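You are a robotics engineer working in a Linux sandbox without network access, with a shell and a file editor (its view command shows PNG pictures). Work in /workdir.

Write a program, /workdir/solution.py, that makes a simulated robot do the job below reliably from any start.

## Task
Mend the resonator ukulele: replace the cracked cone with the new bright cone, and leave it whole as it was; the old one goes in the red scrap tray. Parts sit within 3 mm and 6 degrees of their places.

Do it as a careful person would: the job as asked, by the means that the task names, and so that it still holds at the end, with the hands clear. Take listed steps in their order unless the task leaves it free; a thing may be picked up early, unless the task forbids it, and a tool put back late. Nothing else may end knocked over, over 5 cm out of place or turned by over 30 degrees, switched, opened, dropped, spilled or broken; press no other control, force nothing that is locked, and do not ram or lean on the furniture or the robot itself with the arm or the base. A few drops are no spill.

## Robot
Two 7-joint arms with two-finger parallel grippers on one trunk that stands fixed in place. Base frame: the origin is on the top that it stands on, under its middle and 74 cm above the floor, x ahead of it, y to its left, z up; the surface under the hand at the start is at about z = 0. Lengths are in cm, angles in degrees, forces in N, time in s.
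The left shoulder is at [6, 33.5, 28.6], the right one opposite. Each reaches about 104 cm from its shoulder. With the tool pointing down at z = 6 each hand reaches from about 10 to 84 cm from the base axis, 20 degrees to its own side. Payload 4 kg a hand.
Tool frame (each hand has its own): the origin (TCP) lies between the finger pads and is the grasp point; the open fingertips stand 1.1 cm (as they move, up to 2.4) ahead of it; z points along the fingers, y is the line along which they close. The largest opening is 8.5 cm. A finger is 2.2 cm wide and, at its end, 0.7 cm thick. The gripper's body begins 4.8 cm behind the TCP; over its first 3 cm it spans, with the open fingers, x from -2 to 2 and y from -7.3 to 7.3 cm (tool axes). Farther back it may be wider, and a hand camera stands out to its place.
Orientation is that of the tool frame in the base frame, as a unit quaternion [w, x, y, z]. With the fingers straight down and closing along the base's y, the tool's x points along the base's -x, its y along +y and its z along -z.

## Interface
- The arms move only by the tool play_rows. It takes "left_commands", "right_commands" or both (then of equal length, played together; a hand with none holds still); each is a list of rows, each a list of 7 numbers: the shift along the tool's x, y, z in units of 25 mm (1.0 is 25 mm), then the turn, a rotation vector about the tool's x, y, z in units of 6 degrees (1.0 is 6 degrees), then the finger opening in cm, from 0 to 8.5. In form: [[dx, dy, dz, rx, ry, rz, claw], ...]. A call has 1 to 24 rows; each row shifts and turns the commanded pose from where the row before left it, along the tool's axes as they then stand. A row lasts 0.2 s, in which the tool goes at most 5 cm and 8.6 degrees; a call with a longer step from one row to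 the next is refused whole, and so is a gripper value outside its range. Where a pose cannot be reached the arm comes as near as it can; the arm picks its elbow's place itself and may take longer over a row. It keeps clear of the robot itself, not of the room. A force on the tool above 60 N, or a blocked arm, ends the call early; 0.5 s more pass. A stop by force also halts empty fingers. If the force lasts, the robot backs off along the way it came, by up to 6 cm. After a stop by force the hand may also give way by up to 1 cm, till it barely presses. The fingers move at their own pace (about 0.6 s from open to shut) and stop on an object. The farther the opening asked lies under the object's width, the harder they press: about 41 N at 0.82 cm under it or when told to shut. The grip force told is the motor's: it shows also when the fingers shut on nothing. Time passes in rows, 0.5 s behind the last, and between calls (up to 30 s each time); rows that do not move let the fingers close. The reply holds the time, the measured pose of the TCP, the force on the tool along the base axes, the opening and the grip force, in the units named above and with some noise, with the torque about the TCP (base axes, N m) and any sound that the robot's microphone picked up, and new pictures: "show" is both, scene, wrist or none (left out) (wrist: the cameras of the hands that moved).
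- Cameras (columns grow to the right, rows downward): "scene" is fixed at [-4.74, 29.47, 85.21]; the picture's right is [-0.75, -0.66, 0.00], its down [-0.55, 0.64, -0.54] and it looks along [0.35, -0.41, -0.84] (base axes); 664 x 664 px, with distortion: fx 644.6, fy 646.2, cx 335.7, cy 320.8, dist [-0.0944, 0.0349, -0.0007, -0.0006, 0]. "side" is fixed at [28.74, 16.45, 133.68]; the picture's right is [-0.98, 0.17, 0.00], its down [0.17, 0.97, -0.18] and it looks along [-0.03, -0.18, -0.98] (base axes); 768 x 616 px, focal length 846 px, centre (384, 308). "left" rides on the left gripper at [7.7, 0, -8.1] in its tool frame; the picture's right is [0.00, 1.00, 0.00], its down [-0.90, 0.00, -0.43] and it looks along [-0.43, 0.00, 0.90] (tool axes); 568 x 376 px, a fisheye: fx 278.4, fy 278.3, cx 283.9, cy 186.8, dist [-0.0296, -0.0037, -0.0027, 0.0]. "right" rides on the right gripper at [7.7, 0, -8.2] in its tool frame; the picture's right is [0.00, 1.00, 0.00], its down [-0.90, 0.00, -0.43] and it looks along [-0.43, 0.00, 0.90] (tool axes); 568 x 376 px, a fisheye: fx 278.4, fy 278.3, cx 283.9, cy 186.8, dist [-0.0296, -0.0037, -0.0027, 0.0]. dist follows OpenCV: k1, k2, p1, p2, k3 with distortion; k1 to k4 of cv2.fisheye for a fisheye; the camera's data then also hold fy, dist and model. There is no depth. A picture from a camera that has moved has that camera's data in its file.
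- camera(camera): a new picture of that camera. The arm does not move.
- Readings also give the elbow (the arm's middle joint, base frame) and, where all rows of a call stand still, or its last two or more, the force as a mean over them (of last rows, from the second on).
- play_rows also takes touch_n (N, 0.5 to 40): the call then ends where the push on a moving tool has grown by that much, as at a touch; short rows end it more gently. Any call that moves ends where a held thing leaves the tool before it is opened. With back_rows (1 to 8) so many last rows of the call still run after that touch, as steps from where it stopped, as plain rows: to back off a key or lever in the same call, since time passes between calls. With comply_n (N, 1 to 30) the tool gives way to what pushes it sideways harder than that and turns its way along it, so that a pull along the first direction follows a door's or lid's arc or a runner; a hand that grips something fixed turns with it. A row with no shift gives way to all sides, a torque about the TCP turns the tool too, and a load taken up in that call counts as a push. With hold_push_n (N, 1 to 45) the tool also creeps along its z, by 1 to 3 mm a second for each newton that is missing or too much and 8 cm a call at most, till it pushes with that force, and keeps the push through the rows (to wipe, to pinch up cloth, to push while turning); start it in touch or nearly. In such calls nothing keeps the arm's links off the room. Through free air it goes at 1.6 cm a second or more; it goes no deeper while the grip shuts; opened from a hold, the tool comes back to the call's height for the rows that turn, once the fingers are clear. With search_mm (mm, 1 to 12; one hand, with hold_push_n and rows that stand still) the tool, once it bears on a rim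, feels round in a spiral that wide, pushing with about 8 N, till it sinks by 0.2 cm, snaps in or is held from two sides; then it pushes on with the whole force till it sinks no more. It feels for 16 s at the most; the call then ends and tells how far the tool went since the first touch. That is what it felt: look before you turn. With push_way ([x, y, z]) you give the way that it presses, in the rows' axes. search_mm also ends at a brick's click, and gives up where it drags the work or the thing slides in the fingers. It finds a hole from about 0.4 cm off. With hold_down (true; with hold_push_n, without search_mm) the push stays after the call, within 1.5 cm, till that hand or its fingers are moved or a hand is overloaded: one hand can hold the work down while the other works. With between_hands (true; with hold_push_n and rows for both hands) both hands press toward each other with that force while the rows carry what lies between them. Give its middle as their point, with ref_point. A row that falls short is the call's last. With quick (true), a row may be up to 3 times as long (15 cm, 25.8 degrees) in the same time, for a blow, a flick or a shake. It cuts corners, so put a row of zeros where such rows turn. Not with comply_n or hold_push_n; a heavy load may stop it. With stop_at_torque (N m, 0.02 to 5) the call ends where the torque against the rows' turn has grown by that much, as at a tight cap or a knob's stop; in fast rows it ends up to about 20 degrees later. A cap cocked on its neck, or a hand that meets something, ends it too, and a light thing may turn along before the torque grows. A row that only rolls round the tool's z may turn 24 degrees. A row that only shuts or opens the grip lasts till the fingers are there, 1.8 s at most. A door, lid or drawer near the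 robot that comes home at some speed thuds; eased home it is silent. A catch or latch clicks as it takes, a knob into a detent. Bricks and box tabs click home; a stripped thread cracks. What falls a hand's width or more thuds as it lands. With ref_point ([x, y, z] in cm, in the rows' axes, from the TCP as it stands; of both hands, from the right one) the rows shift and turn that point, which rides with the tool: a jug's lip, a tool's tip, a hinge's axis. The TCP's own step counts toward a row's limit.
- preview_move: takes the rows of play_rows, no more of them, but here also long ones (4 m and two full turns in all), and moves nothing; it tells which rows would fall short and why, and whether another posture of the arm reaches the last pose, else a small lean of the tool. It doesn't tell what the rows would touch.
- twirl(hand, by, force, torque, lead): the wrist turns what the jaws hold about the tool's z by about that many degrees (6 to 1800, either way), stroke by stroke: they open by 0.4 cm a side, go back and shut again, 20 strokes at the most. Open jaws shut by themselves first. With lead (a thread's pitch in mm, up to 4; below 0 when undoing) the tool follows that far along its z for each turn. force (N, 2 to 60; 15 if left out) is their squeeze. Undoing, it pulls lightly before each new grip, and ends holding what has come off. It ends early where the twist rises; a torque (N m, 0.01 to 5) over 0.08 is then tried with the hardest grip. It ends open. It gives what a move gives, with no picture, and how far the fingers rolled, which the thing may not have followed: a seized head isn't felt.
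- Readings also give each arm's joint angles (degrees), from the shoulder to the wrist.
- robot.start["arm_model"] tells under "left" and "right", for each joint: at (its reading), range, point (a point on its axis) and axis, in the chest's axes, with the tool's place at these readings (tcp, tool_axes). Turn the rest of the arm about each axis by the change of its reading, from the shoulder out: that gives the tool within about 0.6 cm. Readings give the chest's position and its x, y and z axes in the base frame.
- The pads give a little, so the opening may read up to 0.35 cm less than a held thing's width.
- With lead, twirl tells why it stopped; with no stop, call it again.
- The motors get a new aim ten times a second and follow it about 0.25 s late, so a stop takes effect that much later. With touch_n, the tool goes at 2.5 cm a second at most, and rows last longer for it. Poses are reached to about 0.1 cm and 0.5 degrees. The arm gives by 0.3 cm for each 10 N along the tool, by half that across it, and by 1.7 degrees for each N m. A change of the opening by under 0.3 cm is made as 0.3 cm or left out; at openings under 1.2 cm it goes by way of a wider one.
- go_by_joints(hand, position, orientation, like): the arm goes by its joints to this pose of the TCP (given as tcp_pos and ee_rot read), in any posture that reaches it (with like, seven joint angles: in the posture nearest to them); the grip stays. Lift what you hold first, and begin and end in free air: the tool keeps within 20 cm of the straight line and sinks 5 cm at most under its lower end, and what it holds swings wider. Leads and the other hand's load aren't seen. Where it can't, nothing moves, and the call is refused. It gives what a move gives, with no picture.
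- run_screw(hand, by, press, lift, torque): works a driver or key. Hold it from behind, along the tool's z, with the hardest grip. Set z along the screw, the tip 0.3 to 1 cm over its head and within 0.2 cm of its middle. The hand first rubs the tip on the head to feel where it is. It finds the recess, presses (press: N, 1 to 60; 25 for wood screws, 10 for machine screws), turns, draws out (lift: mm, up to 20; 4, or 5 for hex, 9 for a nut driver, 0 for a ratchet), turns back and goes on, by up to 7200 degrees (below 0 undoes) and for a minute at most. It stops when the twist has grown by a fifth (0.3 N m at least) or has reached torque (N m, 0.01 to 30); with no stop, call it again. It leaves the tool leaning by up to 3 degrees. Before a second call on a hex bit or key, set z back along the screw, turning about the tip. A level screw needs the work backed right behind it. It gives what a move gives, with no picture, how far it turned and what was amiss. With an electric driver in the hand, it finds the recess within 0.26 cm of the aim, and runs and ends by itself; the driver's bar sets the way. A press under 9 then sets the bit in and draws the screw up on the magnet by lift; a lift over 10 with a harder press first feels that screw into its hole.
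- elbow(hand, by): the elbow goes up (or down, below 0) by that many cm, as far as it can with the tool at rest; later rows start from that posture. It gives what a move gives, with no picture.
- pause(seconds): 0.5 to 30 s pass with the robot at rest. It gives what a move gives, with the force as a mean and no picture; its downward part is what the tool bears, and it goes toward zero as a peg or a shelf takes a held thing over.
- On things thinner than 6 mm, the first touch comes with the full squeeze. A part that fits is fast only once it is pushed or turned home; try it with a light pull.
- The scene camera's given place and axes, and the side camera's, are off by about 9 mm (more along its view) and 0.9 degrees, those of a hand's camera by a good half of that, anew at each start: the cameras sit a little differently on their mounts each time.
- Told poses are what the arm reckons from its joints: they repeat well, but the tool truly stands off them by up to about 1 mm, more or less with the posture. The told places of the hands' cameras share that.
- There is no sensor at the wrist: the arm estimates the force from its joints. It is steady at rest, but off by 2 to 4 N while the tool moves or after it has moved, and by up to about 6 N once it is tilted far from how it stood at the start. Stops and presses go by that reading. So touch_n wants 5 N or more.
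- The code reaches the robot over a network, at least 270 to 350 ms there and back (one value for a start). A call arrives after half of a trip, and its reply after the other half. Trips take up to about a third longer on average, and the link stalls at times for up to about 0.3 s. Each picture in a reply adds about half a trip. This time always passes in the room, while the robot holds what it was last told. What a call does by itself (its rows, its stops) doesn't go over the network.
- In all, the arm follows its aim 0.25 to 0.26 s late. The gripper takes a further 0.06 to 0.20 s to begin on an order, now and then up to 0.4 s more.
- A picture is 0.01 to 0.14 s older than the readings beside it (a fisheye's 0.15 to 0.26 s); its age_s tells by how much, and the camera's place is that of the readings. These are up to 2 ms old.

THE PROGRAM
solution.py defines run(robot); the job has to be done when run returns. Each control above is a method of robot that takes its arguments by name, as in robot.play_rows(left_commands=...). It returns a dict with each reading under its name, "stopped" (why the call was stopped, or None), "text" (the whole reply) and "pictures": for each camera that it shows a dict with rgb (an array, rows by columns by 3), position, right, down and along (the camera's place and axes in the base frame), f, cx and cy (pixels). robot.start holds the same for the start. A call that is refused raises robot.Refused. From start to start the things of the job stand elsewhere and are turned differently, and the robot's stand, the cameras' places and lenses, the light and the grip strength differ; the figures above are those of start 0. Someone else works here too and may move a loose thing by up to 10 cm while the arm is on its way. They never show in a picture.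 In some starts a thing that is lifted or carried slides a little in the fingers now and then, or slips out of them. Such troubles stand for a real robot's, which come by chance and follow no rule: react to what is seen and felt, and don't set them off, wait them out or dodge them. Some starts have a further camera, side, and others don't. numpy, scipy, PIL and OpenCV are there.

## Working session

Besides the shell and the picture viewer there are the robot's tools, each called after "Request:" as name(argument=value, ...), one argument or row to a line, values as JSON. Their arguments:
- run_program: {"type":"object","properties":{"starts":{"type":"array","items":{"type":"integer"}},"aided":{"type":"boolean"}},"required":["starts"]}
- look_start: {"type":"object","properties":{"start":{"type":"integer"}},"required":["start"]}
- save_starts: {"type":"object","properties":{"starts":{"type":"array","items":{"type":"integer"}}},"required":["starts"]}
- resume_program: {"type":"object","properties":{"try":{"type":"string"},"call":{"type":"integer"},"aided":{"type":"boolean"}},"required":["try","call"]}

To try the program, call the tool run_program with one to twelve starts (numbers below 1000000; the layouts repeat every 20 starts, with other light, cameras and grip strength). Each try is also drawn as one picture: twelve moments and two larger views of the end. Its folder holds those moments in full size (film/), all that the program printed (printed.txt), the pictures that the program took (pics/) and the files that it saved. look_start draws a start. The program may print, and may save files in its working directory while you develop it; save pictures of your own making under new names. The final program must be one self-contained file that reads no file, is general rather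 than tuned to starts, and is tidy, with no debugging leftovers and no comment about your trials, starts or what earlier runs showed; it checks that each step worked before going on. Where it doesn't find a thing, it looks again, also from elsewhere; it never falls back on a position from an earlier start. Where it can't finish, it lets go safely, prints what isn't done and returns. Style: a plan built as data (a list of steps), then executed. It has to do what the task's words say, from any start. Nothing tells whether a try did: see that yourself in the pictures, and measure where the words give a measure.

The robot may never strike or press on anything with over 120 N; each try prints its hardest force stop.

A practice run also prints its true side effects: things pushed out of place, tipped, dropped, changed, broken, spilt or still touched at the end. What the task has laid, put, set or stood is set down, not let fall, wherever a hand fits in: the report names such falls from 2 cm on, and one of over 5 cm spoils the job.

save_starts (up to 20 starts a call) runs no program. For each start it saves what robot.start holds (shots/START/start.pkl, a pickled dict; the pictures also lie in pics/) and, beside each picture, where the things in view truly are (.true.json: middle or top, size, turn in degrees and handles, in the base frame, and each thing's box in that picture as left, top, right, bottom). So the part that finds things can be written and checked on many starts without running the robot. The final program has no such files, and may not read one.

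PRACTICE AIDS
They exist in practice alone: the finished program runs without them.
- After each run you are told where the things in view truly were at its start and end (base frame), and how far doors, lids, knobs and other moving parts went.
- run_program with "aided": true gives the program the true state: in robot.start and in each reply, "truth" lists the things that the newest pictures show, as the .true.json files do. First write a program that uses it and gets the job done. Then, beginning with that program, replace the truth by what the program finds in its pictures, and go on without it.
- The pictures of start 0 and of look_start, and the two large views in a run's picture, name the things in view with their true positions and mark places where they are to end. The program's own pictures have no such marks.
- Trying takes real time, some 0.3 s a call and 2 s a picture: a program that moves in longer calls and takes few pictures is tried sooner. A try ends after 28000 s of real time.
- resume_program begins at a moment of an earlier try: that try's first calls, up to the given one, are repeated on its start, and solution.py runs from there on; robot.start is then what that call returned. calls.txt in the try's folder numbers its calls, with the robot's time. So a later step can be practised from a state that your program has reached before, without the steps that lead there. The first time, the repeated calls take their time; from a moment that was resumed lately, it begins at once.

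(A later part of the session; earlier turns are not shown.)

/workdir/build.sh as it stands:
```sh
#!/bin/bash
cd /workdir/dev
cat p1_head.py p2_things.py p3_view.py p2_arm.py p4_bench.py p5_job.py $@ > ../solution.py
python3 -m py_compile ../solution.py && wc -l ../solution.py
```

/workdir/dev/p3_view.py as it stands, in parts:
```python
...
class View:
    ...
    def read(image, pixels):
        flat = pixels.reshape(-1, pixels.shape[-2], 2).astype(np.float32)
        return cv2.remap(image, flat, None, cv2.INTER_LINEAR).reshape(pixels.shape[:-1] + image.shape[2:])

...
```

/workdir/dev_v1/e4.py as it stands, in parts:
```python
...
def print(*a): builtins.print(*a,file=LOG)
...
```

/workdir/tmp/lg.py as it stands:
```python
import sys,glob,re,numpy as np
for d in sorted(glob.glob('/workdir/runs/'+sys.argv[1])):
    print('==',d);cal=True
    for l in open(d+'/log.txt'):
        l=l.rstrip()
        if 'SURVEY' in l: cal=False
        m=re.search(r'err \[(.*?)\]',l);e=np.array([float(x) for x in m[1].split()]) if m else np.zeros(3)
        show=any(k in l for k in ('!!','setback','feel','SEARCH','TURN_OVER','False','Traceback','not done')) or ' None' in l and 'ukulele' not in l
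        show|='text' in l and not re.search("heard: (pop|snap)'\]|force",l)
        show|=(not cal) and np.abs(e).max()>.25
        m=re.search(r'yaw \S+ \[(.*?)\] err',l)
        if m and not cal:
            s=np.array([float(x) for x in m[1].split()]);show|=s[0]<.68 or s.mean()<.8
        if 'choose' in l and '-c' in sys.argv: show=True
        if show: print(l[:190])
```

```bash
cd /workdir && sed -i 's/re.search("heard/re.search(r"heard/' tmp/lg.py && python3 tmp/lg.py '012_*'
```

```text
== /workdir/runs/012_start40
[ 61  128.4]   release [58.07 39.96  0.36] tilt 0.2 yaw 29.5 err [ 0.07 -0.04  0.31] true tilt 0 yaw 30
[ 91  182.1]   find red tray [24, 25] [ 31.26 -28.37   0.  ] tilt 0.0 yaw -0.2 [0.7  0.95 0.95] err [-0.04 -0.37  0.  ] true tilt 0 yaw 0 0.1s
[118  228.6]   find red tray [32, 33] [ 31.26 -28.39   0.  ] tilt 0.0 yaw -0.2 [0.74 0.97 0.97] err [-0.04 -0.39  0.  ] true tilt 0 yaw 0 0.1s
== /workdir/runs/012_start41
== /workdir/runs/012_start42
== /workdir/runs/012_start43
[210  414.6]    text play_rows ['stopped in row 6 (left hand): the held thing left the tool; the commanded pose is now the measured one'] [53.83 32.55 11.27]
[210  414.6]   !! put the cover plate slipped out of the fingers
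[210  414.6]   !! seat the cover plate slipped out of the fingers
[210  414.6] PRINT setback (put the cover plate back): the cover plate slipped out of the fingers
[211  416.3] PRINT done: recover from the setback
== /workdir/runs/012_start44
[ 79  153.5]    text play_rows ['stopped in row 6 (left hand): the held thing left the tool; the commanded pose is now the measured one'] [32.87 -3.43 11.85]
[ 79  153.5]   !! put the biscuit slipped out of the fingers
[ 79  153.5]   !! set_aside the biscuit slipped out of the fingers
[ 79  153.5] PRINT setback (lift off the biscuit): the biscuit slipped out of the fingers
[ 80  155.0] PRINT done: recover from the setback
[ 86  163.4]   find biscuit [23, 24] [34.71 -2.77  4.49] tilt 17.5 yaw -6.6 [0.65 0.84 1.   0.91 1.  ] err [-0.11  0.1   0.14] true tilt 21 yaw -7 1.0s
[ 91  172.5]   find biscuit [25, 26] [34.93 -2.79  4.35] tilt 19.8 yaw -7.0 [0.57 0.8  0.52 0.91 0.35] err [ 0.06  0.08 -0.02] true tilt 21 yaw -7 1.9s
[ 93  177.8]   find biscuit [25, 26, 27] [34.91 -2.81  4.35] tilt 19.4 yaw -6.8 [0.63 0.83 0.67 0.88 0.57] err [ 0.05  0.08 -0.02] true tilt 21 yaw -7 0.1s
== /workdir/runs/012_start45
== /workdir/runs/012_start47
[158  280.2]   find biscuit [46, 47] [22.18 -0.13 -0.35] tilt 0.0 yaw -0.1 [0.88 0.93 1.   1.   1.  ] err [ 0.18 -0.03 -0.35] true tilt 0 yaw 0 0.2s
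== /workdir/runs/012_start48
[ 55  117.8]   !! put the left hand did not get there: stopped in row 12 (left hand): the force on the tool passed its limit at 68 N (the readings are from after the stop); the commanded pos
[ 55  117.8]   !! set_aside the left hand did not get there: stopped in row 12 (left hand): the force on the tool passed its limit at 68 N (the readings are from after the stop); the command
[ 55  117.8] PRINT setback (lift off the cover plate): the left hand did not get there: stopped in row 12 (left hand): the force on the tool passed its limit at 68 N (the readings are from a
[ 56  120.0]   !! put the left hand did not get there: stopped in row 6 (left hand): the force on the tool passed its limit at 70 N (the readings are from after the stop); the commanded pose
[ 57  121.5]    text play_rows ['stops so far: 2, the hardest at 70 N'] [56.47 31.15 10.05]
[ 58  122.5]    text play_rows ['stops so far: 2, the hardest at 70 N'] [56.45 31.14 10.16]
[ 59  124.2]    text play_rows ['stops so far: 2, the hardest at 70 N'] [56.46 31.15 10.16]
[ 60  126.3]    text play_rows ['stops so far: 2, the hardest at 70 N'] [56.61 30.95 17.98]
[ 60  126.3] PRINT done: recover from the setback
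[ 61  128.4]    text play_rows ['stops so far: 2, the hardest at 70 N'] [56.55 31.43 18.04]
[ 62  130.5]    text play_rows ['stops so far: 2, the hardest at 70 N'] [59.09 27.12 17.99]
[ 64  133.3]    text play_rows ['stops so far: 2, the hardest at 70 N'] [56.59 31.47 18.1 ]
[ 66  137.2]    text play_rows ['stops so far: 2, the hardest at 70 N'] [56.15 31.11 12.46]
[ 68  139.1]    text play_rows ['stops so far: 2, the hardest at 70 N'] [56.1  31.07 12.04]
[ 69  140.8]    text play_rows ['stops so far: 2, the hardest at 70 N'] [56.1  31.12  9.99]
[ 70  142.2]    text play_rows ['stops so far: 2, the hardest at 70 N'] [56.13 31.1  10.06]
[ 71  143.7]    text play_rows ['stops so far: 2, the hardest at 70 N'] [56.11 31.08 11.25]
[ 73  146.6]   !! put the left hand did not get there: stopped in row 6 (left hand): the force on the tool passed its limit at 73 N (the readings are from after the stop); the commanded pose
[ 73  146.6]   !! set_aside the left hand did not get there: stopped in row 6 (left hand): the force on the tool passed its limit at 73 N (the readings are from after the stop); the commande
[ 73  146.6] PRINT setback (lift off the cover plate): the left hand did not get there: stopped in row 6 (left hand): the force on the tool passed its limit at 73 N (the readings are from af
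[ 74  148.8]   !! put the left hand did not get there: stopped in row 6 (left hand): the force on the tool passed its limit at 73 N (the readings are from after the stop); the commanded pose
[ 75  150.2]    text play_rows ['stops so far: 4, the hardest at 73 N'] [57.96 31.6   9.78]
[ 75  150.2]   release [58.01 31.58  5.27] tilt 0.3 yaw 29.8 err [ 0.2   0.09 -0.68] true tilt 4 yaw 30
[ 76  151.2]    text play_rows ['stops so far: 4, the hardest at 73 N'] [57.85 31.54  9.77]
[ 77  152.5]    text play_rows ['stops so far: 4, the hardest at 73 N'] [57.88 31.56  9.96]
[ 78  154.6]    text play_rows ['stops so far: 4, the hardest at 73 N'] [57.79 31.64 17.86]
[ 78  154.6] PRINT done: recover from the setback
[ 79  156.7]    text play_rows ['stops so far: 4, the hardest at 73 N'] [57.92 31.63 17.83]
[ 80  158.8]    text play_rows ['stops so far: 4, the hardest at 73 N'] [60.41 27.23 17.78]
[ 82  161.6]    text play_rows ['stops so far: 4, the hardest at 73 N'] [57.96 31.66 17.79]
[ 84  165.2]    text play_rows ['stops so far: 4, the hardest at 73 N'] [57.33 31.3  12.9 ]
[ 86  167.2]    text play_rows ['stops so far: 4, the hardest at 73 N'] [57.44 31.36 12.37]
[ 87  169.0]    text play_rows ['stops so far: 4, the hardest at 73 N'] [57.52 31.37 10.3 ]
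[ 88  170.5]    text play_rows ['stops so far: 4, the hardest at 73 N'] [57.5  31.39 10.36]
[ 89  171.9]    text play_rows ['stops so far: 4, the hardest at 73 N'] [57.5  31.42 11.6 ]
[ 91  174.7]   !! put the left hand did not get there: stopped in row 7 (left hand): the force on the tool passed its limit at 60 N (the readings are from after the stop); the commanded pose
[ 91  174.7]   !! set_aside the left hand did not get there: stopped in row 7 (left hand): the force on the tool passed its limit at 60 N (the readings are from after the stop); the commande
[ 91  174.7] PRINT setback (lift off the cover plate): the left hand did not get there: stopped in row 7 (left hand): the force on the tool passed its limit at 60 N (the readings are from af
[ 92  177.0]   !! put the left hand did not get there: stopped in row 6 (left hand): the force on the tool passed its limit at 69 N (the readings are from after the stop); the commanded pose
[ 93  178.4]    text play_rows ['stops so far: 6, the hardest at 73 N'] [58.01 31.73  9.79]
[ 93  178.4]   release [58.14 31.82  5.32] tilt 0.8 yaw 30.1 err [ 0.01  0.12 -0.63] true tilt 3 yaw 30
[ 94  179.5]    text play_rows ['stops so far: 6, the hardest at 73 N'] [57.98 31.73  9.81]
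[ 95  180.7]    text play_rows ['stops so far: 6, the hardest at 73 N'] [58.04 31.72  9.88]
[ 96  182.8]    text play_rows ['stops so far: 6, the hardest at 73 N'] [57.91 31.7  17.89]
[ 96  182.8] PRINT done: recover from the setback
[ 97  185.1]    text play_rows ['stops so far: 6, the hardest at 73 N'] [57.99 31.81 17.83]
[ 98  187.4]    text play_rows ['stops so far: 6, the hardest at 73 N'] [60.47 27.51 17.75]
[100  190.2]    text play_rows ['stops so far: 6, the hardest at 73 N'] [57.99 31.78 17.84]
[102  193.8]    text play_rows ['stops so far: 6, the hardest at 73 N'] [57.71 31.58 12.9 ]
[104  195.8]    text play_rows ['stops so far: 6, the hardest at 73 N'] [57.71 31.55 12.38]
[105  197.5]    text play_rows ['stops so far: 6, the hardest at 73 N'] [57.87 31.73 10.39]
[106  198.9]    text play_rows ['stops so far: 6, the hardest at 73 N'] [57.87 31.71 10.43]
[107  200.4]    text play_rows ['stops so far: 6, the hardest at 73 N'] [57.83 31.7  11.61]
[109  203.5]   !! put the left hand did not get there: stopped in row 7 (left hand): the force on the tool passed its limit at 66 N (the readings are from after the stop); the commanded pose
[109  203.5]   !! set_aside the left hand did not get there: stopped in row 7 (left hand): the force on the tool passed its limit at 66 N (the readings are from after the stop); the commande
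[109  203.5] PRINT setback (lift off the cover plate): the left hand did not get there: stopped in row 7 (left hand): the force on the tool passed its limit at 66 N (the readings are from af
[110  205.7]   !! put the left hand did not get there: stopped in row 6 (left hand): the force on the tool passed its limit at 72 N (the readings are from after the stop); the commanded pose
[111  207.2]    text play_rows ['stops so far: 8, the hardest at 73 N'] [58.19 31.92  9.76]
[111  207.2]   release [58.17 31.94  5.21] tilt 0.2 yaw 30.0 err [ 0.07  0.03 -0.74] true tilt 2 yaw 30
[112  208.2]    text play_rows ['stops so far: 8, the hardest at 73 N'] [58.22 31.84  9.76]
[113  209.7]    text play_rows ['stops so far: 8, the hardest at 73 N'] [58.23 31.85  9.97]
[114  211.7]    text play_rows ['stops so far: 8, the hardest at 73 N'] [58.22 31.89 17.92]
[114  211.7] PRINT done: recover from the setback
[115  213.8]    text play_rows ['stops so far: 8, the hardest at 73 N'] [58.16 31.89 17.61]
[116  216.1]    text play_rows ['stops so far: 8, the hardest at 73 N'] [60.57 27.54 17.67]
[118  218.9]    text play_rows ['stops so far: 8, the hardest at 73 N'] [58.14 31.93 17.71]
[120  222.4]    text play_rows ['stops so far: 8, the hardest at 73 N'] [57.77 31.63 12.92]
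[122  224.4]    text play_rows ['stops so far: 8, the hardest at 73 N'] [57.75 31.64 12.34]
[123  226.1]    text play_rows ['stops so far: 8, the hardest at 73 N'] [57.9  31.7  10.39]
[124  227.3]    text play_rows ['stops so far: 8, the hardest at 73 N'] [57.88 31.69 10.42]
[125  228.8]    text play_rows ['stops so far: 8, the hardest at 73 N'] [57.86 31.74 11.64]
[127  231.9]   !! put the left hand did not get there: stopped in row 7 (left hand): the force on the tool passed its limit at 67 N (the readings are from after the stop); the commanded pose
[127  231.9]   !! set_aside the left hand did not get there: stopped in row 7 (left hand): the force on the tool passed its limit at 67 N (the readings are from after the stop); the commande
[127  231.9] PRINT setback (lift off the cover plate): the left hand did not get there: stopped in row 7 (left hand): the force on the tool passed its limit at 67 N (the readings are from af
[128  234.1]   !! put the left hand did not get there: stopped in row 6 (left hand): the force on the tool passed its limit at 69 N (the readings are from after the stop); the commanded pose
[129  235.5]    text play_rows ['stops so far: 10, the hardest at 73 N'] [58.21 31.86  9.77]
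[129  235.5]   release [58.21 31.94  5.26] tilt 0.8 yaw 30.0 err [ 0.1   0.12 -0.69] true tilt 2 yaw 30
[130  236.6]    text play_rows ['stops so far: 10, the hardest at 73 N'] [58.18 31.87  9.79]
[131  238.0]    text play_rows ['stops so far: 10, the hardest at 73 N'] [58.28 31.84  9.96]
[132  240.1]    text play_rows ['stops so far: 10, the hardest at 73 N'] [58.15 31.83 17.84]
[132  240.1] PRINT done: recover from the setback
[133  242.2]    text play_rows ['stops so far: 10, the hardest at 73 N'] [58.17 31.82 17.79]
[134  244.5]    text play_rows ['stops so far: 10, the hardest at 73 N'] [60.66 27.48 17.69]
[136  247.3]    text play_rows ['stops so far: 10, the hardest at 73 N'] [58.14 31.83 17.87]
[138  251.0]    text play_rows ['stops so far: 10, the hardest at 73 N'] [57.79 31.65 12.93]
[140  253.0]    text play_rows ['stops so far: 10, the hardest at 73 N'] [57.81 31.67 12.42]
[141  254.6]    text play_rows ['stops so far: 10, the hardest at 73 N'] [57.92 31.73 10.42]
[142  256.1]    text play_rows ['stops so far: 10, the hardest at 73 N'] [57.92 31.73 10.44]
[143  257.5]    text play_rows ['stops so far: 10, the hardest at 73 N'] [57.88 31.73 11.65]
[145  260.6]   !! put the left hand did not get there: stopped in row 7 (left hand): the force on the tool passed its limit at 63 N (the readings are from after the stop); the commanded pose
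[145  260.6]   !! set_aside the left hand did not get there: stopped in row 7 (left hand): the force on the tool passed its limit at 63 N (the readings are from after the stop); the commande
[145  260.6] PRINT setback (lift off the cover plate): the left hand did not get there: stopped in row 7 (left hand): the force on the tool passed its limit at 63 N (the readings are from af
[146  262.9]   !! put the left hand did not get there: stopped in row 6 (left hand): the force on the tool passed its limit at 66 N (the readings are from after the stop); the commanded pose
[147  264.4]    text play_rows ['stops so far: 12, the hardest at 73 N'] [58.57 31.76  9.79]
[147  264.4]   release [58.63 31.84  5.24] tilt 1.1 yaw 29.8 err [ 0.3   0.23 -1.21] true tilt 3 yaw 30
[148  265.4]    text play_rows ['stops so far: 12, the hardest at 73 N'] [58.57 31.76  9.8 ]
[149  266.7]    text play_rows ['stops so far: 12, the hardest at 73 N'] [58.6  31.75  9.88]
[150  268.7]    text play_rows ['stops so far: 12, the hardest at 73 N'] [58.44 31.74 17.86]
[150  268.7] PRINT done: recover from the setback
[151  270.8]    text play_rows ['stops so far: 12, the hardest at 73 N'] [58.41 31.82 17.69]
[152  272.9]    text play_rows ['stops so far: 12, the hardest at 73 N'] [60.9  27.44 17.73]
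[154  275.7]    text play_rows ['stops so far: 12, the hardest at 73 N'] [58.38 31.81 17.71]
[156  279.1]    text play_rows ['stops so far: 12, the hardest at 73 N'] [58.58 31.79 13.42]
[158  281.0]    text play_rows ['stops so far: 12, the hardest at 73 N'] [58.46 31.84 12.93]
[159  282.8]    text play_rows ['stops so far: 12, the hardest at 73 N'] [58.5  31.8  10.88]
[160  284.1]    text play_rows ['stops so far: 12, the hardest at 73 N'] [58.48 31.79 10.92]
[161  285.6]    text play_rows ['stops so far: 12, the hardest at 73 N'] [58.45 31.74 12.13]
[163  288.7]   !! put the left hand did not get there: stopped in row 7 (left hand): the force on the tool passed its limit at 63 N (the readings are from after the stop); the commanded pose
[163  288.7]   !! set_aside the left hand did not get there: stopped in row 7 (left hand): the force on the tool passed its limit at 63 N (the readings are from after the stop); the commande
[163  288.7] PRINT setback (lift off the cover plate): the left hand did not get there: stopped in row 7 (left hand): the force on the tool passed its limit at 63 N (the readings are from af
[164  291.0]   !! put the left hand did not get there: stopped in row 6 (left hand): the force on the tool passed its limit at 65 N (the readings are from after the stop); the commanded pose
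[165  292.5]    text play_rows ['stops so far: 14, the hardest at 73 N'] [58.65 31.86  9.79]
< truncated lines 139-256 >
...he hardest at 75 N'] [58.53 31.93 13.47]
[284  478.4]    text play_rows ['stops so far: 25, the hardest at 75 N'] [58.61 31.94 12.98]
[285  480.2]    text play_rows ['stops so far: 25, the hardest at 75 N'] [58.46 31.91 10.9 ]
[286  481.7]    text play_rows ['stops so far: 25, the hardest at 75 N'] [58.45 31.91 10.97]
[287  483.2]    text play_rows ['stops so far: 25, the hardest at 75 N'] [58.5  31.87 12.15]
[289  486.4]   !! put the left hand did not get there: stopped in row 7 (left hand): the force on the tool passed its limit at 60 N (the readings are from after the stop); the commanded pose
[289  486.4]   !! set_aside the left hand did not get there: stopped in row 7 (left hand): the force on the tool passed its limit at 60 N (the readings are from after the stop); the commande
[289  486.4] PRINT setback (lift off the cover plate): the left hand did not get there: stopped in row 7 (left hand): the force on the tool passed its limit at 60 N (the readings are from af
[290  488.7]   !! put the left hand did not get there: stopped in row 6 (left hand): the force on the tool passed its limit at 66 N (the readings are from after the stop); the commanded pose
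[291  490.1]    text play_rows ['stops so far: 27, the hardest at 75 N'] [58.68 31.85  9.76]
[291  490.1]   release [58.71 31.86  5.22] tilt 1.0 yaw 30.9 err [ 0.18  0.17 -1.23] true tilt 3 yaw 31
[292  491.2]    text play_rows ['stops so far: 27, the hardest at 75 N'] [58.66 31.86  9.78]
[293  492.6]    text play_rows ['stops so far: 27, the hardest at 75 N'] [58.65 31.85  9.88]
[294  494.7]    text play_rows ['stops so far: 27, the hardest at 75 N'] [58.57 31.84 17.88]
[294  494.7] PRINT done: recover from the setback
[295  496.8]    text play_rows ['stops so far: 27, the hardest at 75 N'] [58.54 31.9  17.74]
[296  499.1]    text play_rows ['stops so far: 27, the hardest at 75 N'] [61.09 27.6  17.73]
[298  501.9]    text play_rows ['stops so far: 27, the hardest at 75 N'] [58.49 31.92 17.72]
[300  505.2]    text play_rows ['stops so far: 27, the hardest at 75 N'] [58.66 31.95 13.39]
[302  507.1]    text play_rows ['stops so far: 27, the hardest at 75 N'] [58.63 31.92 12.89]
[303  508.7]    text play_rows ['stops so far: 27, the hardest at 75 N'] [58.45 31.84 10.97]
[304  510.2]    text play_rows ['stops so far: 27, the hardest at 75 N'] [58.46 31.86 10.96]
[305  511.7]    text play_rows ['stops so far: 27, the hardest at 75 N'] [58.42 31.88 12.17]
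[307  514.6]    text play_rows ['stops so far: 27, the hardest at 75 N'] [58.59 31.85  9.75]
[307  514.6]   !! put the left hand did not get there: it fell short
[307  514.6]   !! set_aside the left hand did not get there: it fell short
[307  514.6] PRINT setback (lift off the cover plate): the left hand did not get there: it fell short
[308  516.2]   !! put the left hand did not get there: stopped in row 4 (left hand): the force on the tool passed its limit at 70 N (the readings are from after the stop); the commanded pose
[309  517.6]    text play_rows ['stops so far: 28, the hardest at 75 N'] [58.62 31.84  9.79]
[309  517.6]   release [58.71 31.89  5.26] tilt 0.9 yaw 31.1 err [ 0.28  0.19 -1.19] true tilt 3 yaw 31
[310  518.7]    text play_rows ['stops so far: 28, the hardest at 75 N'] [58.61 31.83  9.81]
[311  520.1]    text play_rows ['stops so far: 28, the hardest at 75 N'] [58.65 31.83  9.92]
[312  522.4]    text play_rows ['stops so far: 28, the hardest at 75 N'] [58.5  31.86 17.89]
[312  522.4] PRINT done: recover from the setback
[313  524.5]    text play_rows ['stops so far: 28, the hardest at 75 N'] [58.53 31.95 17.73]
[314  526.7]    text play_rows ['stops so far: 28, the hardest at 75 N'] [61.12 27.63 17.74]
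[316  529.6]    text play_rows ['stops so far: 28, the hardest at 75 N'] [58.5  31.84 17.8 ]
[318  533.0]    text play_rows ['stops so far: 28, the hardest at 75 N'] [58.61 32.02 13.38]
[320  534.9]    text play_rows ['stops so far: 28, the hardest at 75 N'] [58.63 32.05 12.9 ]
[321  536.5]    text play_rows ['stops so far: 28, the hardest at 75 N'] [58.51 31.96 10.94]
[322  538.0]    text play_rows ['stops so far: 28, the hardest at 75 N'] [58.48 31.93 10.91]
[323  539.5]    text play_rows ['stops so far: 28, the hardest at 75 N'] [58.44 31.96 12.13]
[325  542.6]   !! put the left hand did not get there: stopped in row 7 (left hand): the force on the tool passed its limit at 62 N (the readings are from after the stop); the commanded pose
[325  542.6]   !! set_aside the left hand did not get there: stopped in row 7 (left hand): the force on the tool passed its limit at 62 N (the readings are from after the stop); the commande
[325  542.6] PRINT setback (lift off the cover plate): the left hand did not get there: stopped in row 7 (left hand): the force on the tool passed its limit at 62 N (the readings are from af
[326  545.0]   !! put the left hand did not get there: stopped in row 6 (left hand): the force on the tool passed its limit at 66 N (the readings are from after the stop); the commanded pose
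[327  546.4]    text play_rows ['stops so far: 30, the hardest at 75 N'] [58.59 31.85  9.78]
[327  546.4]   release [58.66 31.89  5.31] tilt 0.9 yaw 31.4 err [ 0.23  0.09 -1.14] true tilt 3 yaw 32
[328  547.5]    text play_rows ['stops so far: 30, the hardest at 75 N'] [58.58 31.86  9.81]
[329  548.9]    text play_rows ['stops so far: 30, the hardest at 75 N'] [58.6  31.86  9.87]
[330  551.0]    text play_rows ['stops so far: 30, the hardest at 75 N'] [58.49 31.88 17.9 ]
[330  551.0] PRINT done: recover from the setback
[331  553.1]    text play_rows ['stops so far: 30, the hardest at 75 N'] [58.49 31.87 17.85]
[332  555.4]    text play_rows ['stops so far: 30, the hardest at 75 N'] [61.09 27.64 17.8 ]
[334  558.2]    text play_rows ['stops so far: 30, the hardest at 75 N'] [58.5  31.96 17.84]
[336  561.6]    text play_rows ['stops so far: 30, the hardest at 75 N'] [58.57 31.95 13.39]
[338  563.5]    text play_rows ['stops so far: 30, the hardest at 75 N'] [58.49 31.91 12.91]
[339  565.1]    text play_rows ['stops so far: 30, the hardest at 75 N'] [58.51 31.88 10.93]
[340  566.6]    text play_rows ['stops so far: 30, the hardest at 75 N'] [58.49 31.89 10.89]
[341  568.0]    text play_rows ['stops so far: 30, the hardest at 75 N'] [58.52 31.95 12.08]
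[343  571.2]   !! put the left hand did not get there: stopped in row 7 (left hand): the force on the tool passed its limit at 64 N (the readings are from after the stop); the commanded pose
[343  571.2]   !! set_aside the left hand did not get there: stopped in row 7 (left hand): the force on the tool passed its limit at 64 N (the readings are from after the stop); the commande
[343  571.2] PRINT setback (lift off the cover plate): the left hand did not get there: stopped in row 7 (left hand): the force on the tool passed its limit at 64 N (the readings are from af
[344  573.5]   !! put the left hand did not get there: stopped in row 6 (left hand): the force on the tool passed its limit at 67 N (the readings are from after the stop); the commanded pose
[345  575.0]    text play_rows ['stops so far: 32, the hardest at 75 N'] [58.61 31.79  9.76]
[345  575.0]   release [58.6  31.77  5.31] tilt 0.6 yaw 31.4 err [ 0.18  0.08 -1.14] true tilt 3 yaw 31
[346  576.0]    text play_rows ['stops so far: 32, the hardest at 75 N'] [58.59 31.8   9.78]
[347  577.5]    text play_rows ['stops so far: 32, the hardest at 75 N'] [58.63 31.8   9.87]
[348  579.5]    text play_rows ['stops so far: 32, the hardest at 75 N'] [58.62 31.9  17.89]
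[348  579.5] PRINT done: recover from the setback
[349  581.6]    text play_rows ['stops so far: 32, the hardest at 75 N'] [58.54 31.87 17.84]
[350  583.9]    text play_rows ['stops so far: 32, the hardest at 75 N'] [61.11 27.57 17.79]
[352  586.7]    text play_rows ['stops so far: 32, the hardest at 75 N'] [58.48 31.89 17.87]
[354  590.1]    text play_rows ['stops so far: 32, the hardest at 75 N'] [58.62 31.93 13.39]
[356  592.0]    text play_rows ['stops so far: 32, the hardest at 75 N'] [58.51 31.89 12.86]
[357  593.7]    text play_rows ['stops so far: 32, the hardest at 75 N'] [58.44 31.82 10.89]
[358  595.2]    text play_rows ['stops so far: 32, the hardest at 75 N'] [58.45 31.86 10.96]
[359  596.6]    text play_rows ['stops so far: 32, the hardest at 75 N'] [58.48 31.89 12.16]
[361  599.8]   !! put the left hand did not get there: stopped in row 7 (left hand): the force on the tool passed its limit at 63 N (the readings are from after the stop); the commanded pose
[361  599.8]   !! set_aside the left hand did not get there: stopped in row 7 (left hand): the force on the tool passed its limit at 63 N (the readings are from after the stop); the commande
[361  599.8] PRINT setback (lift off the cover plate): the left hand did not get there: stopped in row 7 (left hand): the force on the tool passed its limit at 63 N (the readings are from af
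[362  602.1]   !! put the left hand did not get there: stopped in row 6 (left hand): the force on the tool passed its limit at 67 N (the readings are from after the stop); the commanded pose
[363  603.5]    text play_rows ['stops so far: 34, the hardest at 75 N'] [58.59 31.83  9.76]
[363  603.5]   release [58.66 31.9   5.23] tilt 0.7 yaw 31.8 err [ 0.23  0.2  -1.22] true tilt 3 yaw 32
[364  604.6]    text play_rows ['stops so far: 34, the hardest at 75 N'] [58.59 31.83  9.77]
[365  606.0]    text play_rows ['stops so far: 34, the hardest at 75 N'] [58.58 31.83  9.88]
[366  608.1]    text play_rows ['stops so far: 34, the hardest at 75 N'] [58.44 31.87 17.9 ]
[366  608.1] PRINT done: recover from the setback
[367  610.2]    text play_rows ['stops so far: 34, the hardest at 75 N'] [58.53 31.87 17.72]
[368  612.5]    text play_rows ['stops so far: 34, the hardest at 75 N'] [61.15 27.58 17.72]
[370  615.3]    text play_rows ['stops so far: 34, the hardest at 75 N'] [58.52 31.84 17.71]
[372  618.6]    text play_rows ['stops so far: 34, the hardest at 75 N'] [58.5  31.93 13.45]
[374  620.4]    text play_rows ['stops so far: 34, the hardest at 75 N'] [58.5  31.94 12.91]
[375  622.1]    text play_rows ['stops so far: 34, the hardest at 75 N'] [58.41 31.86 10.94]
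[376  623.5]    text play_rows ['stops so far: 34, the hardest at 75 N'] [58.4  31.84 10.96]
[377  625.0]    text play_rows ['stops so far: 34, the hardest at 75 N'] [58.38 31.87 12.18]
[379  627.8]   !! put the left hand did not get there: stopped in row 7 (left hand): the force on the tool passed its limit at 60 N (the readings are from after the stop); the commanded pose
[379  627.8]   !! set_aside the left hand did not get there: stopped in row 7 (left hand): the force on the tool passed its limit at 60 N (the readings are from after the stop); the commande
[379  627.8] PRINT setback (lift off the cover plate): the left hand did not get there: stopped in row 7 (left hand): the force on the tool passed its limit at 60 N (the readings are from af
[380  630.1]   !! put the left hand did not get there: stopped in row 6 (left hand): the force on the tool passed its limit at 65 N (the readings are from after the stop); the commanded pose
[381  631.5]    text play_rows ['stops so far: 36, the hardest at 75 N'] [58.6  31.83  9.79]
[381  631.5]   release [58.66 31.9   5.25] tilt 0.9 yaw 31.7 err [ 0.33  0.19 -1.2 ] true tilt 3 yaw 32
[382  632.6]    text play_rows ['stops so far: 36, the hardest at 75 N'] [58.53 31.93  9.8 ]
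[383  633.9]    text play_rows ['stops so far: 36, the hardest at 75 N'] [58.59 31.91  9.89]
[384  636.0]    text play_rows ['stops so far: 36, the hardest at 75 N'] [58.47 31.9  17.93]
[384  636.0] PRINT done: recover from the setback
[385  638.0]    text play_rows ['stops so far: 36, the hardest at 75 N'] [58.47 31.86 17.73]
[386  640.3]    text play_rows ['stops so far: 36, the hardest at 75 N'] [61.1  27.54 17.7 ]
[388  643.1]    text play_rows ['stops so far: 36, the hardest at 75 N'] [58.43 31.86 17.76]
[390  646.4]    text play_rows ['stops so far: 36, the hardest at 75 N'] [58.54 32.1  13.4 ]
[392  648.3]    text play_rows ['stops so far: 36, the hardest at 75 N'] [58.47 32.07 12.91]
[393  650.0]    text play_rows ['stops so far: 36, the hardest at 75 N'] [58.47 31.96 10.9 ]
[394  651.4]    text play_rows ['stops so far: 36, the hardest at 75 N'] [58.47 31.96 10.93]
[395  652.9]    text play_rows ['stops so far: 36, the hardest at 75 N'] [58.44 31.93 12.14]
[397  656.0]   !! put the left hand did not get there: stopped in row 7 (left hand): the force on the tool passed its limit at 64 N (the readings are from after the stop); the commanded pose
[397  656.0]   !! set_aside the left hand did not get there: stopped in row 7 (left hand): the force on the tool passed its limit at 64 N (the readings are from after the stop); the commande
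[397  656.0] PRINT setback (lift off the cover plate): the left hand did not get there: stopped in row 7 (left hand): the force on the tool passed its limit at 64 N (the readings are from af
[398  658.3]   !! put the left hand did not get there: stopped in row 6 (left hand): the force on the tool passed its limit at 66 N (the readings are from after the stop); the commanded pose
[399  659.7]    text play_rows ['stops so far: 38, the hardest at 75 N'] [58.6  31.87  9.78]
[399  659.7]   release [58.62 31.87  5.27] tilt 0.6 yaw 32.3 err [ 0.3   0.17 -1.18] true tilt 3 yaw 32
[400  660.8]    text play_rows ['stops so far: 38, the hardest at 75 N'] [58.6  31.88  9.78]
[401  662.1]    text play_rows ['stops so far: 38, the hardest at 75 N'] [58.59 31.89  9.88]
[402  664.1]    text play_rows ['stops so far: 38, the hardest at 75 N'] [58.53 31.94 17.83]
[403  669.2]    text play_rows ['stops so far: 38, the hardest at 75 N'] [34.03 18.01 33.09]
[404  672.1]    text go_by_joints ['stops so far: 38, the hardest at 75 N'] [23.88 25.83 58.51]
[404  672.1] PRINT not done: recover from the setback; lift off the cover plate; lift off the biscuit; lay the cracked cone in the red tray; set the bright cone in the well; set the biscuit 
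== /workdir/runs/012_start49
== /workdir/runs/012_start50
[105  210.5]   find cracked cone [28] [29.67 -9.19  3.5 ] tilt 0.0 yaw 0.1 [0.47 0.8  0.94 0.88 1.  ] err [-0.13  0.01  0.05] true tilt 0 yaw 0 0.1s
[167  315.3]   find biscuit [48] [ 36.03 -23.87  -0.09] tilt 0.0 yaw -0.3 [0.48 0.98 1.   0.98 1.  ] err [ 0.03  0.03 -0.09] true tilt 0 yaw 0 0.1s
[167  315.3]   find biscuit [46, 47, 48] [ 35.97 -23.86   0.02] tilt 0.0 yaw -0.4 [0.66 0.91 1.   0.99 1.  ] err [-0.03  0.04  0.02] true tilt 0 yaw 0 0.1s
[174  327.4]   grip 48 [0.04 0.04 3.81] tilt 0.3 w 0.39 err [-0.09  0.02  0.31] true tilt 0 yaw 0
== /workdir/runs/012_start51
[ 86  180.7]   find biscuit [22] [ 35.83 -17.91   0.28] tilt 0.0 yaw -29.9 [0.58 0.93 1.   1.   1.  ] err [-0.07  0.09  0.28] true tilt 0 yaw -30 0.1s
== /workdir/runs/012_start53
[ 41   86.5]   find red tray [10, 11, 12] [ 31.16 -32.94  -0.  ] tilt 0.0 yaw -1.2 [0.61 0.92 0.91] err [-0.14  0.06 -0.  ] true tilt 0 yaw 0 1.9s
```

```bash
cd /workdir && sed -i "s/if show: print(l\[:190\])/if show and 'stops so far' not in l:\n            n+=1\n            if n<=int(sys.argv[2]): print(l[:170])/; s/print('==',d);cal=True/print('==',d[14:]);cal=True;n=0/" tmp/lg.py && sed -n '/SET_ASIDE cover/,/PRINT setback/p' runs/012_start48/log.txt | head -14 | cut -c1-200; echo; grep -h -B2 -A2 "heard: pop" runs/012_start4[0-7]/log.txt | grep -v find | cut -c1-130 | head -24; sed -n 52,58p runs/012_start48/calls.txt | cut -c1-200
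```

```text
[ 40   84.0] SET_ASIDE cover plate
[ 40   84.0] TAKE cover plate
[ 40   84.0]   choose left cost 9.6 yaw -0 lean 0 -> [58. 32.  0.] tilt 0.0 yaw 29.9 0.2s
[ 46   97.8]   find cover plate [13, 14] [39.72 -4.42  5.42] tilt 0.0 yaw 0.0 [0.92 0.73 0.99 0.96 0.77 1.  ] err [-0.08  0.08 -0.03] true tilt 0 yaw 0 0.2s
[ 48  101.6]   find cover plate [15] [39.74 -4.41  5.43] tilt 0.0 yaw 0.0 [0.85 0.79 0.97 0.92 0.75 1.  ] err [-0.06  0.09 -0.02] true tilt 0 yaw 0 0.2s
[ 48  101.6]   find cover plate [13, 14, 15] [39.73 -4.42  5.42] tilt 0.0 yaw 0.0 [0.91 0.75 0.99 0.94 0.76 1.  ] err [-0.07  0.08 -0.03] true tilt 0 yaw 0 0.2s
[ 51  106.7]    text play_rows ['heard: pop'] [39.72 -4.41  9.94]
[ 52  108.2]    text play_rows ['heard: snap'] [39.63 -4.4  10.9 ]
[ 53  108.2]   grip 16 [-0.11 -0.05  4.39] tilt 2.7 w 1.79 err [-0.04  0.12 -0.04] true tilt 4 yaw 0
[ 53  108.2] PUT
[ 55  117.8]    text play_rows ['heard: pop', 'stops so far: 1, the hardest at 68 N', 'stopped in row 12 (left hand): the force on the tool passed its limit at 68 N (the readings are from after the'] 
[ 55  117.8]   !! put the left hand did not get there: stopped in row 12 (left hand): the force on the tool passed its limit at 68 N (the readings are from after the stop); the commanded pose is now t
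[ 55  117.8]   !! set_aside the left hand did not get there: stopped in row 12 (left hand): the force on the tool passed its limit at 68 N (the readings are from after the stop); the commanded pose is
[ 55  117.8] PRINT setback (lift off the cover plate): the left hand did not get there: stopped in row 12 (left hand): the force on the tool passed its limit at 68 N (the readings are from after the s

[ 52  110.6]    text play_rows ['heard: pop'] [39.81 -4.64 11.07]
[ 53  110.6]   grip 16 [ 0.   -0.04  4.49] tilt 0.2 w 1.76 err [ 0.01 -0.17  0.03] true tilt 0 yaw 0
[ 53  110.6] PUT
--
[ 59  133.5]    text play_rows ['heard: pop'] [39.79 -9.52 11.04]
[ 60  133.5]   grip 16 [-0.06 -0.01  4.46] tilt 0.2 w 1.76 err [-0.05  0.08  0.03] true tilt 0 yaw 0
[ 60  133.5] PUT
--
[ 55  122.3]    text play_rows ['heard: pop'] [34.76 -9.44 11.06]
[ 56  122.3]   grip 16 [-0.07  0.03  4.52] tilt 0.4 w 1.76 err [ 0.01  0.11 -0.01] true tilt 0 yaw 0
[ 56  122.3] PUT
--
[ 55  124.9]    text play_rows ['heard: pop'] [39.89 -4.57 11.25]
[ 56  124.9]   grip 16 [ 0.06 -0.01  4.63] tilt 0.5 w 1.77 err [ 0.06 -0.07 -0.03] true tilt 0 yaw 0
[ 56  124.9] PUT
--
[ 52  106.2]    text play_rows ['heard: pop'] [39.82 -4.49 11.16]
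[ 53  106.2]   grip 16 [0.07 0.02 4.56] tilt 0.2 w 1.77 err [-0.03  0.03 -0.05] true tilt 0 yaw 0
[ 53  106.2] PUT
--
[ 52  105.6]    text play_rows ['heard: pop'] [39.83 -4.42 11.13]
[ 53  105.6]   grip 16 [0.04 0.02 4.51] tilt 0.1 w 1.76 err [-0.    0.11 -0.03] true tilt 0 yaw 0
[ 53  105.6] PUT
--
52 108.2 s play_rows
53 108.6 s camera
54 114.6 s play_rows
55 117.8 s play_rows
56 120.0 s play_rows
57 121.5 s play_rows
58 122.5 s play_rows
```

View /workdir/runs/012_start48/film.png

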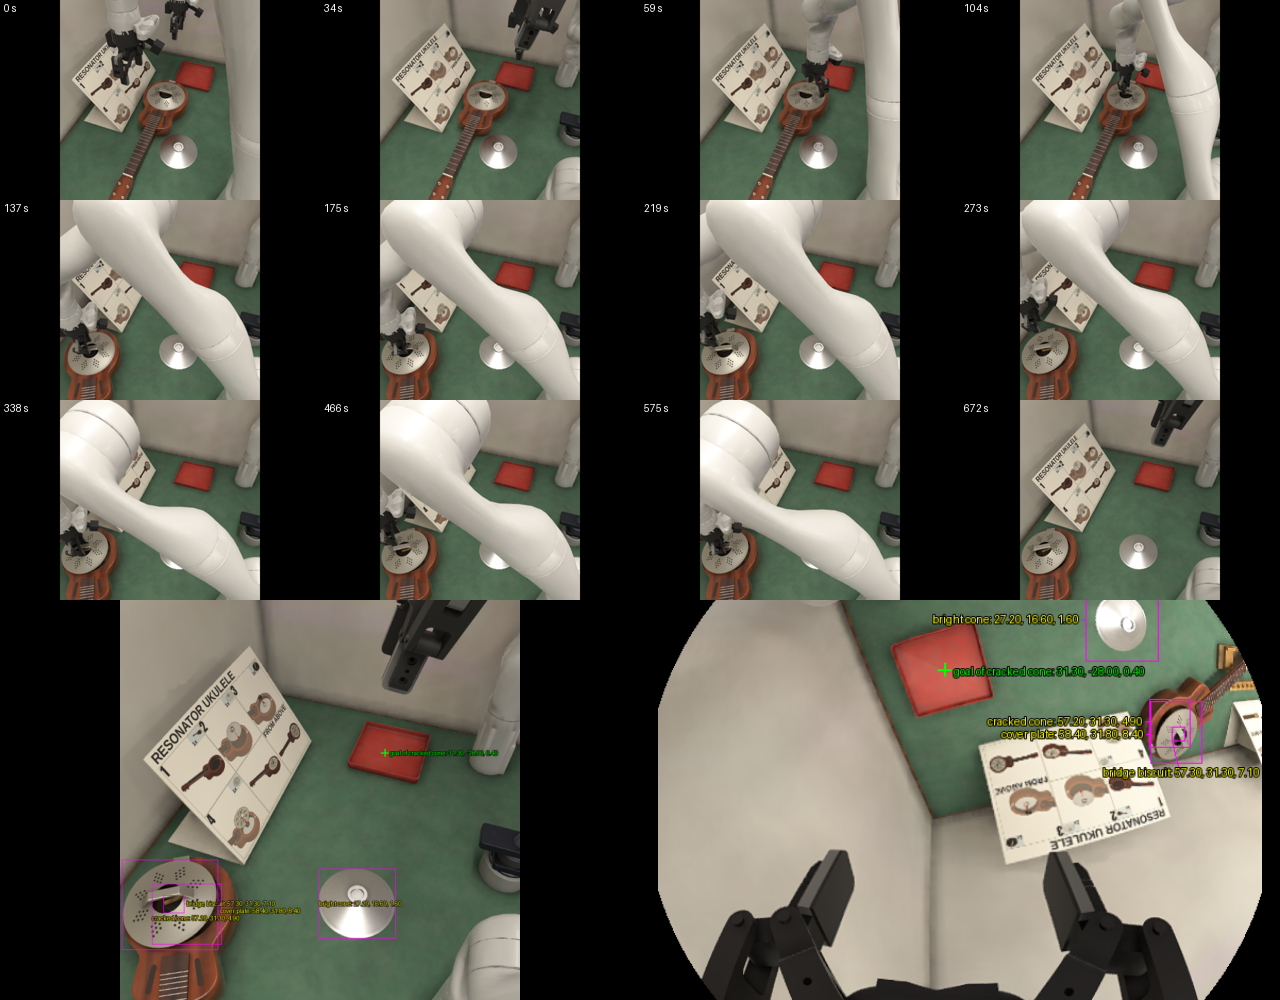

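```bash
cd /workdir && cat > dev/x1.py <<'EOF'

def run(robot):
    np.set_printoptions(precision=2, suppress=True, linewidth=200)
    def rep(tag, r):
        T = {t['name']: t for t in r.get('truth', []) if 'centre' in t}
        print(tag, np.round(r['left_tcp_pos'], 2), r['left_contact_force'], r['left_torque'], r['left_grip_width'], r.get('heard'), r['stopped'],
              [(n[:5], T[n]['centre'][2], T[n]['tilt']) for n in ('cover plate', 'resonator ukulele') if n in T])
    def mv(dz, n, claw=0.0, **kw):
        r = robot.play_rows(left_commands=[[0, 0, -dz / 2.5 / n, 0, 0, 0, claw]] * n, show='wrist', **kw); rep(f'dz {dz}', r)
    rep('start', robot.pause(seconds=0.5))
    mv(0, 1)
    rep('p', robot.pause(seconds=0.5))
    for k in range(8): mv(0.15, 1)
    rep('p', robot.pause(seconds=0.5))
    mv(2, 4)
    rep('p', robot.pause(seconds=0.5))
    mv(-3.1, 8)
    rep('p', robot.pause(seconds=0.5))
    mv(1.2, 3)
    rep('p', robot.pause(seconds=0.5))
EOF
./build.sh x1.py
```

```text
1403 ../solution.py
```

Request:
resume_program(
  try="012_start48",
  call=50,
  aided=true,
)

```text
start 48: the program ran to its end; ended at 133 s after 18 calls; force stops 0; side effects: uke cover is still touched; picture: runs/013_start48/film.png
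truly, at the start (base frame, cm): bright cone middle [27.3, 16.5, 1.6], turned -90.0 degrees; bridge biscuit middle [39.8, -4.5, 7.2], turned -90.0 degrees; cover plate middle [39.8, -4.5, 7.4], turned -90.0 degrees; cracked cone middle [39.8, -4.5, 5.0], turned -90.0 degrees; red scrap tray top [31.3, -28.0, 0.4], turned 90.0 degrees; red scrap tray middle [31.3, -28.0, 1.0], turned -90.0 degrees; ukulele leaflet middle [62.0, -4.0, 13.3], turned -89.0 degrees; resonator ukulele middle [39.8, 14.5, 3.5], turned -90.0 degrees
truly, at the end (base frame, cm): bright cone middle [27.3, 16.5, 1.6], turned -90.0 degrees; bridge biscuit middle [39.8, -4.5, 7.2], turned -90.0 degrees; cover plate middle [39.8, -4.4, 8.7], turned -90.0 degrees; cracked cone middle [39.8, -4.4, 5.0], turned -90.0 degrees; red scrap tray top [31.3, -28.0, 0.4], turned 90.0 degrees; resonator ukulele middle [39.8, 14.5, 3.5], turned -90.0 degrees; ukulele leaflet middle [62.0, -4.0, 13.3], turned -89.0 degrees; red scrap tray middle [31.3, -28.0, 1.0], turned -90.0 degrees
start [39.68 -4.42  9.92] [1.7, 1.3, 2.7] [-0.23, 0.16, 0.16] 3.95 None None [('cover', 7.4, 0), ('reson', 3.5, 0)]
dz 0 [39.69 -4.41  9.91] [1.0, 1.1, 4.1] [0.21, 0.22, -0.11] 1.79 pop None [('cover', 7.4, 0), ('reson', 3.5, 0)]
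p [39.69 -4.43  9.91] [1.0, 1.4, 0.6] [-0.15, 0.11, -0.16] 1.76 None None [('cover', 7.4, 0), ('reson', 3.5, 0)]
dz 0.15 [39.67 -4.42 10.05] [2.5, -1.4, 2.3] [0.0, 0.16, 0.04] 1.76 None None [('cover', 7.5, 0), ('reson', 3.5, 0)]
dz 0.15 [39.66 -4.41 10.05] [3.0, -2.5, 1.1] [-0.04, 0.13, 0.04] 1.76 None None [('cover', 7.5, 0), ('reson', 3.5, 0)]
dz 0.15 [39.63 -4.39 10.17] [2.7, -1.5, -0.7] [-0.28, 0.07, -0.02] 1.76 None None [('cover', 7.6, 0), ('reson', 3.5, 0)]
dz 0.15 [39.66 -4.45 10.46] [0.9, 1.5, -0.4] [-0.18, -0.01, -0.12] 1.76 None None [('cover', 7.9, 0), ('reson', 3.5, 0)]
dz 0.15 [39.67 -4.41 10.6 ] [1.2, 1.4, -0.9] [-0.17, 0.01, -0.2] 1.76 None None [('cover', 8.0, 0), ('reson', 3.5, 0)]
dz 0.15 [39.68 -4.41 10.85] [-0.6, 1.5, -1.7] [-0.15, -0.25, -0.2] 1.76 None None [('cover', 8.3, 0), ('reson', 3.5, 0)]
dz 0.15 [39.66 -4.42 10.98] [0.4, 1.4, -1.3] [-0.15, -0.13, -0.28] 1.76 None None [('cover', 8.4, 0), ('reson', 3.5, 0)]
dz 0.15 [39.7  -4.39 11.15] [0.5, 1.5, -1.8] [-0.22, -0.14, -0.21] 1.76 None None [('cover', 8.6, 0), ('reson', 3.5, 0)]
p [39.66 -4.39 11.12] [1.0, 1.3, -1.7] [-0.16, -0.06, -0.19] 1.76 None None [('cover', 8.5, 0), ('reson', 3.5, 0)]
dz 2 [39.72 -4.36 13.14] [2.3, 1.0, -1.2] [-0.08, 0.22, -0.24] 1.76 None None [('cover', 10.6, 0), ('reson', 3.5, 0)]
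p [39.71 -4.37 13.17] [2.5, 1.1, -1.3] [-0.11, 0.28, -0.23] 1.76 None None [('cover', 10.6, 0), ('reson', 3.5, 0)]
dz -3.1 [39.67 -4.42 10.04] [0.4, 1.5, 2.5] [-0.27, 0.15, 0.06] 1.76 None None [('cover', 7.5, 0), ('reson', 3.5, 0)]
p [39.68 -4.43 10.04] [0.2, 1.2, 1.9] [-0.27, 0.16, 0.07] 1.76 None None [('cover', 7.5, 0), ('reson', 3.5, 0)]
dz 1.2 [39.73 -4.37 11.25] [0.3, 2.4, -0.2] [-0.49, 0.01, -0.18] 1.76 None None [('cover', 8.7, 0), ('reson', 3.5, 0)]
p [39.71 -4.37 11.24] [0.4, 2.4, -0.2] [-0.49, 0.01, -0.17] 1.76 None None [('cover', 8.7, 0), ('reson', 3.5, 0)]
```

```bash
cd /workdir && python3 - <<'EOF'
s=open('dev/x1.py').read()
i=s.index("    rep('start'")
open('dev/x1.py','w').write(s[:i]+'''    rep('start', robot.pause(seconds=0.5))
    rep('p', robot.pause(seconds=3))
    mv(1, 3)
    rep('p', robot.pause(seconds=0.5))
    mv(-2.2, 6)
    rep('p', robot.pause(seconds=0.5))
    for k in range(6): mv(0.2, 1)
    rep('p', robot.pause(seconds=0.5))
    mv(-1.2, 4)
    mv(0, 1, 4.0)
    mv(0, 1, 0.0)
    mv(1.2, 3)
    rep('p', robot.pause(seconds=0.5))
''')
EOF
./build.sh x1.py; grep -n -i "pop\|snap" runs/00[2-7]*/printed.txt runs/00[2-7]*/log.txt 2>/dev/null | cut -c1-220 | head -8
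```

```text
1405 ../solution.py
runs/005_start1/printed.txt:5:   TEXT play_rows ['heard: pop']
runs/005_start10/printed.txt:5:   TEXT play_rows ['heard: pop']
runs/005_start13/printed.txt:5:   TEXT play_rows ['heard: pop']
runs/005_start6/printed.txt:5:   TEXT play_rows ['heard: pop']
runs/007_start0/printed.txt:3:pull [39.77 -4.49 10.31] [-1.0, 1.5, -2.6] 1.77 [([39.8, -4.5, 7.6], 0), ([39.8, 14.5, 3.5], 0)] ['heard: pop'] ['heard']
runs/007_start0/printed.txt:12:push 20 [39.77 -4.49 10.11] [-4.8, 5.1, 18.8] 1.77 [([39.8, -4.5, 7.4], 0), ([39.8, 14.5, 3.5], 0)] ['heard: snap'] ['heard']
runs/006_start11/log.txt:5:   TEXT play_rows ['heard: pop']
runs/006_start12/log.txt:5:   TEXT play_rows ['heard: pop']
```

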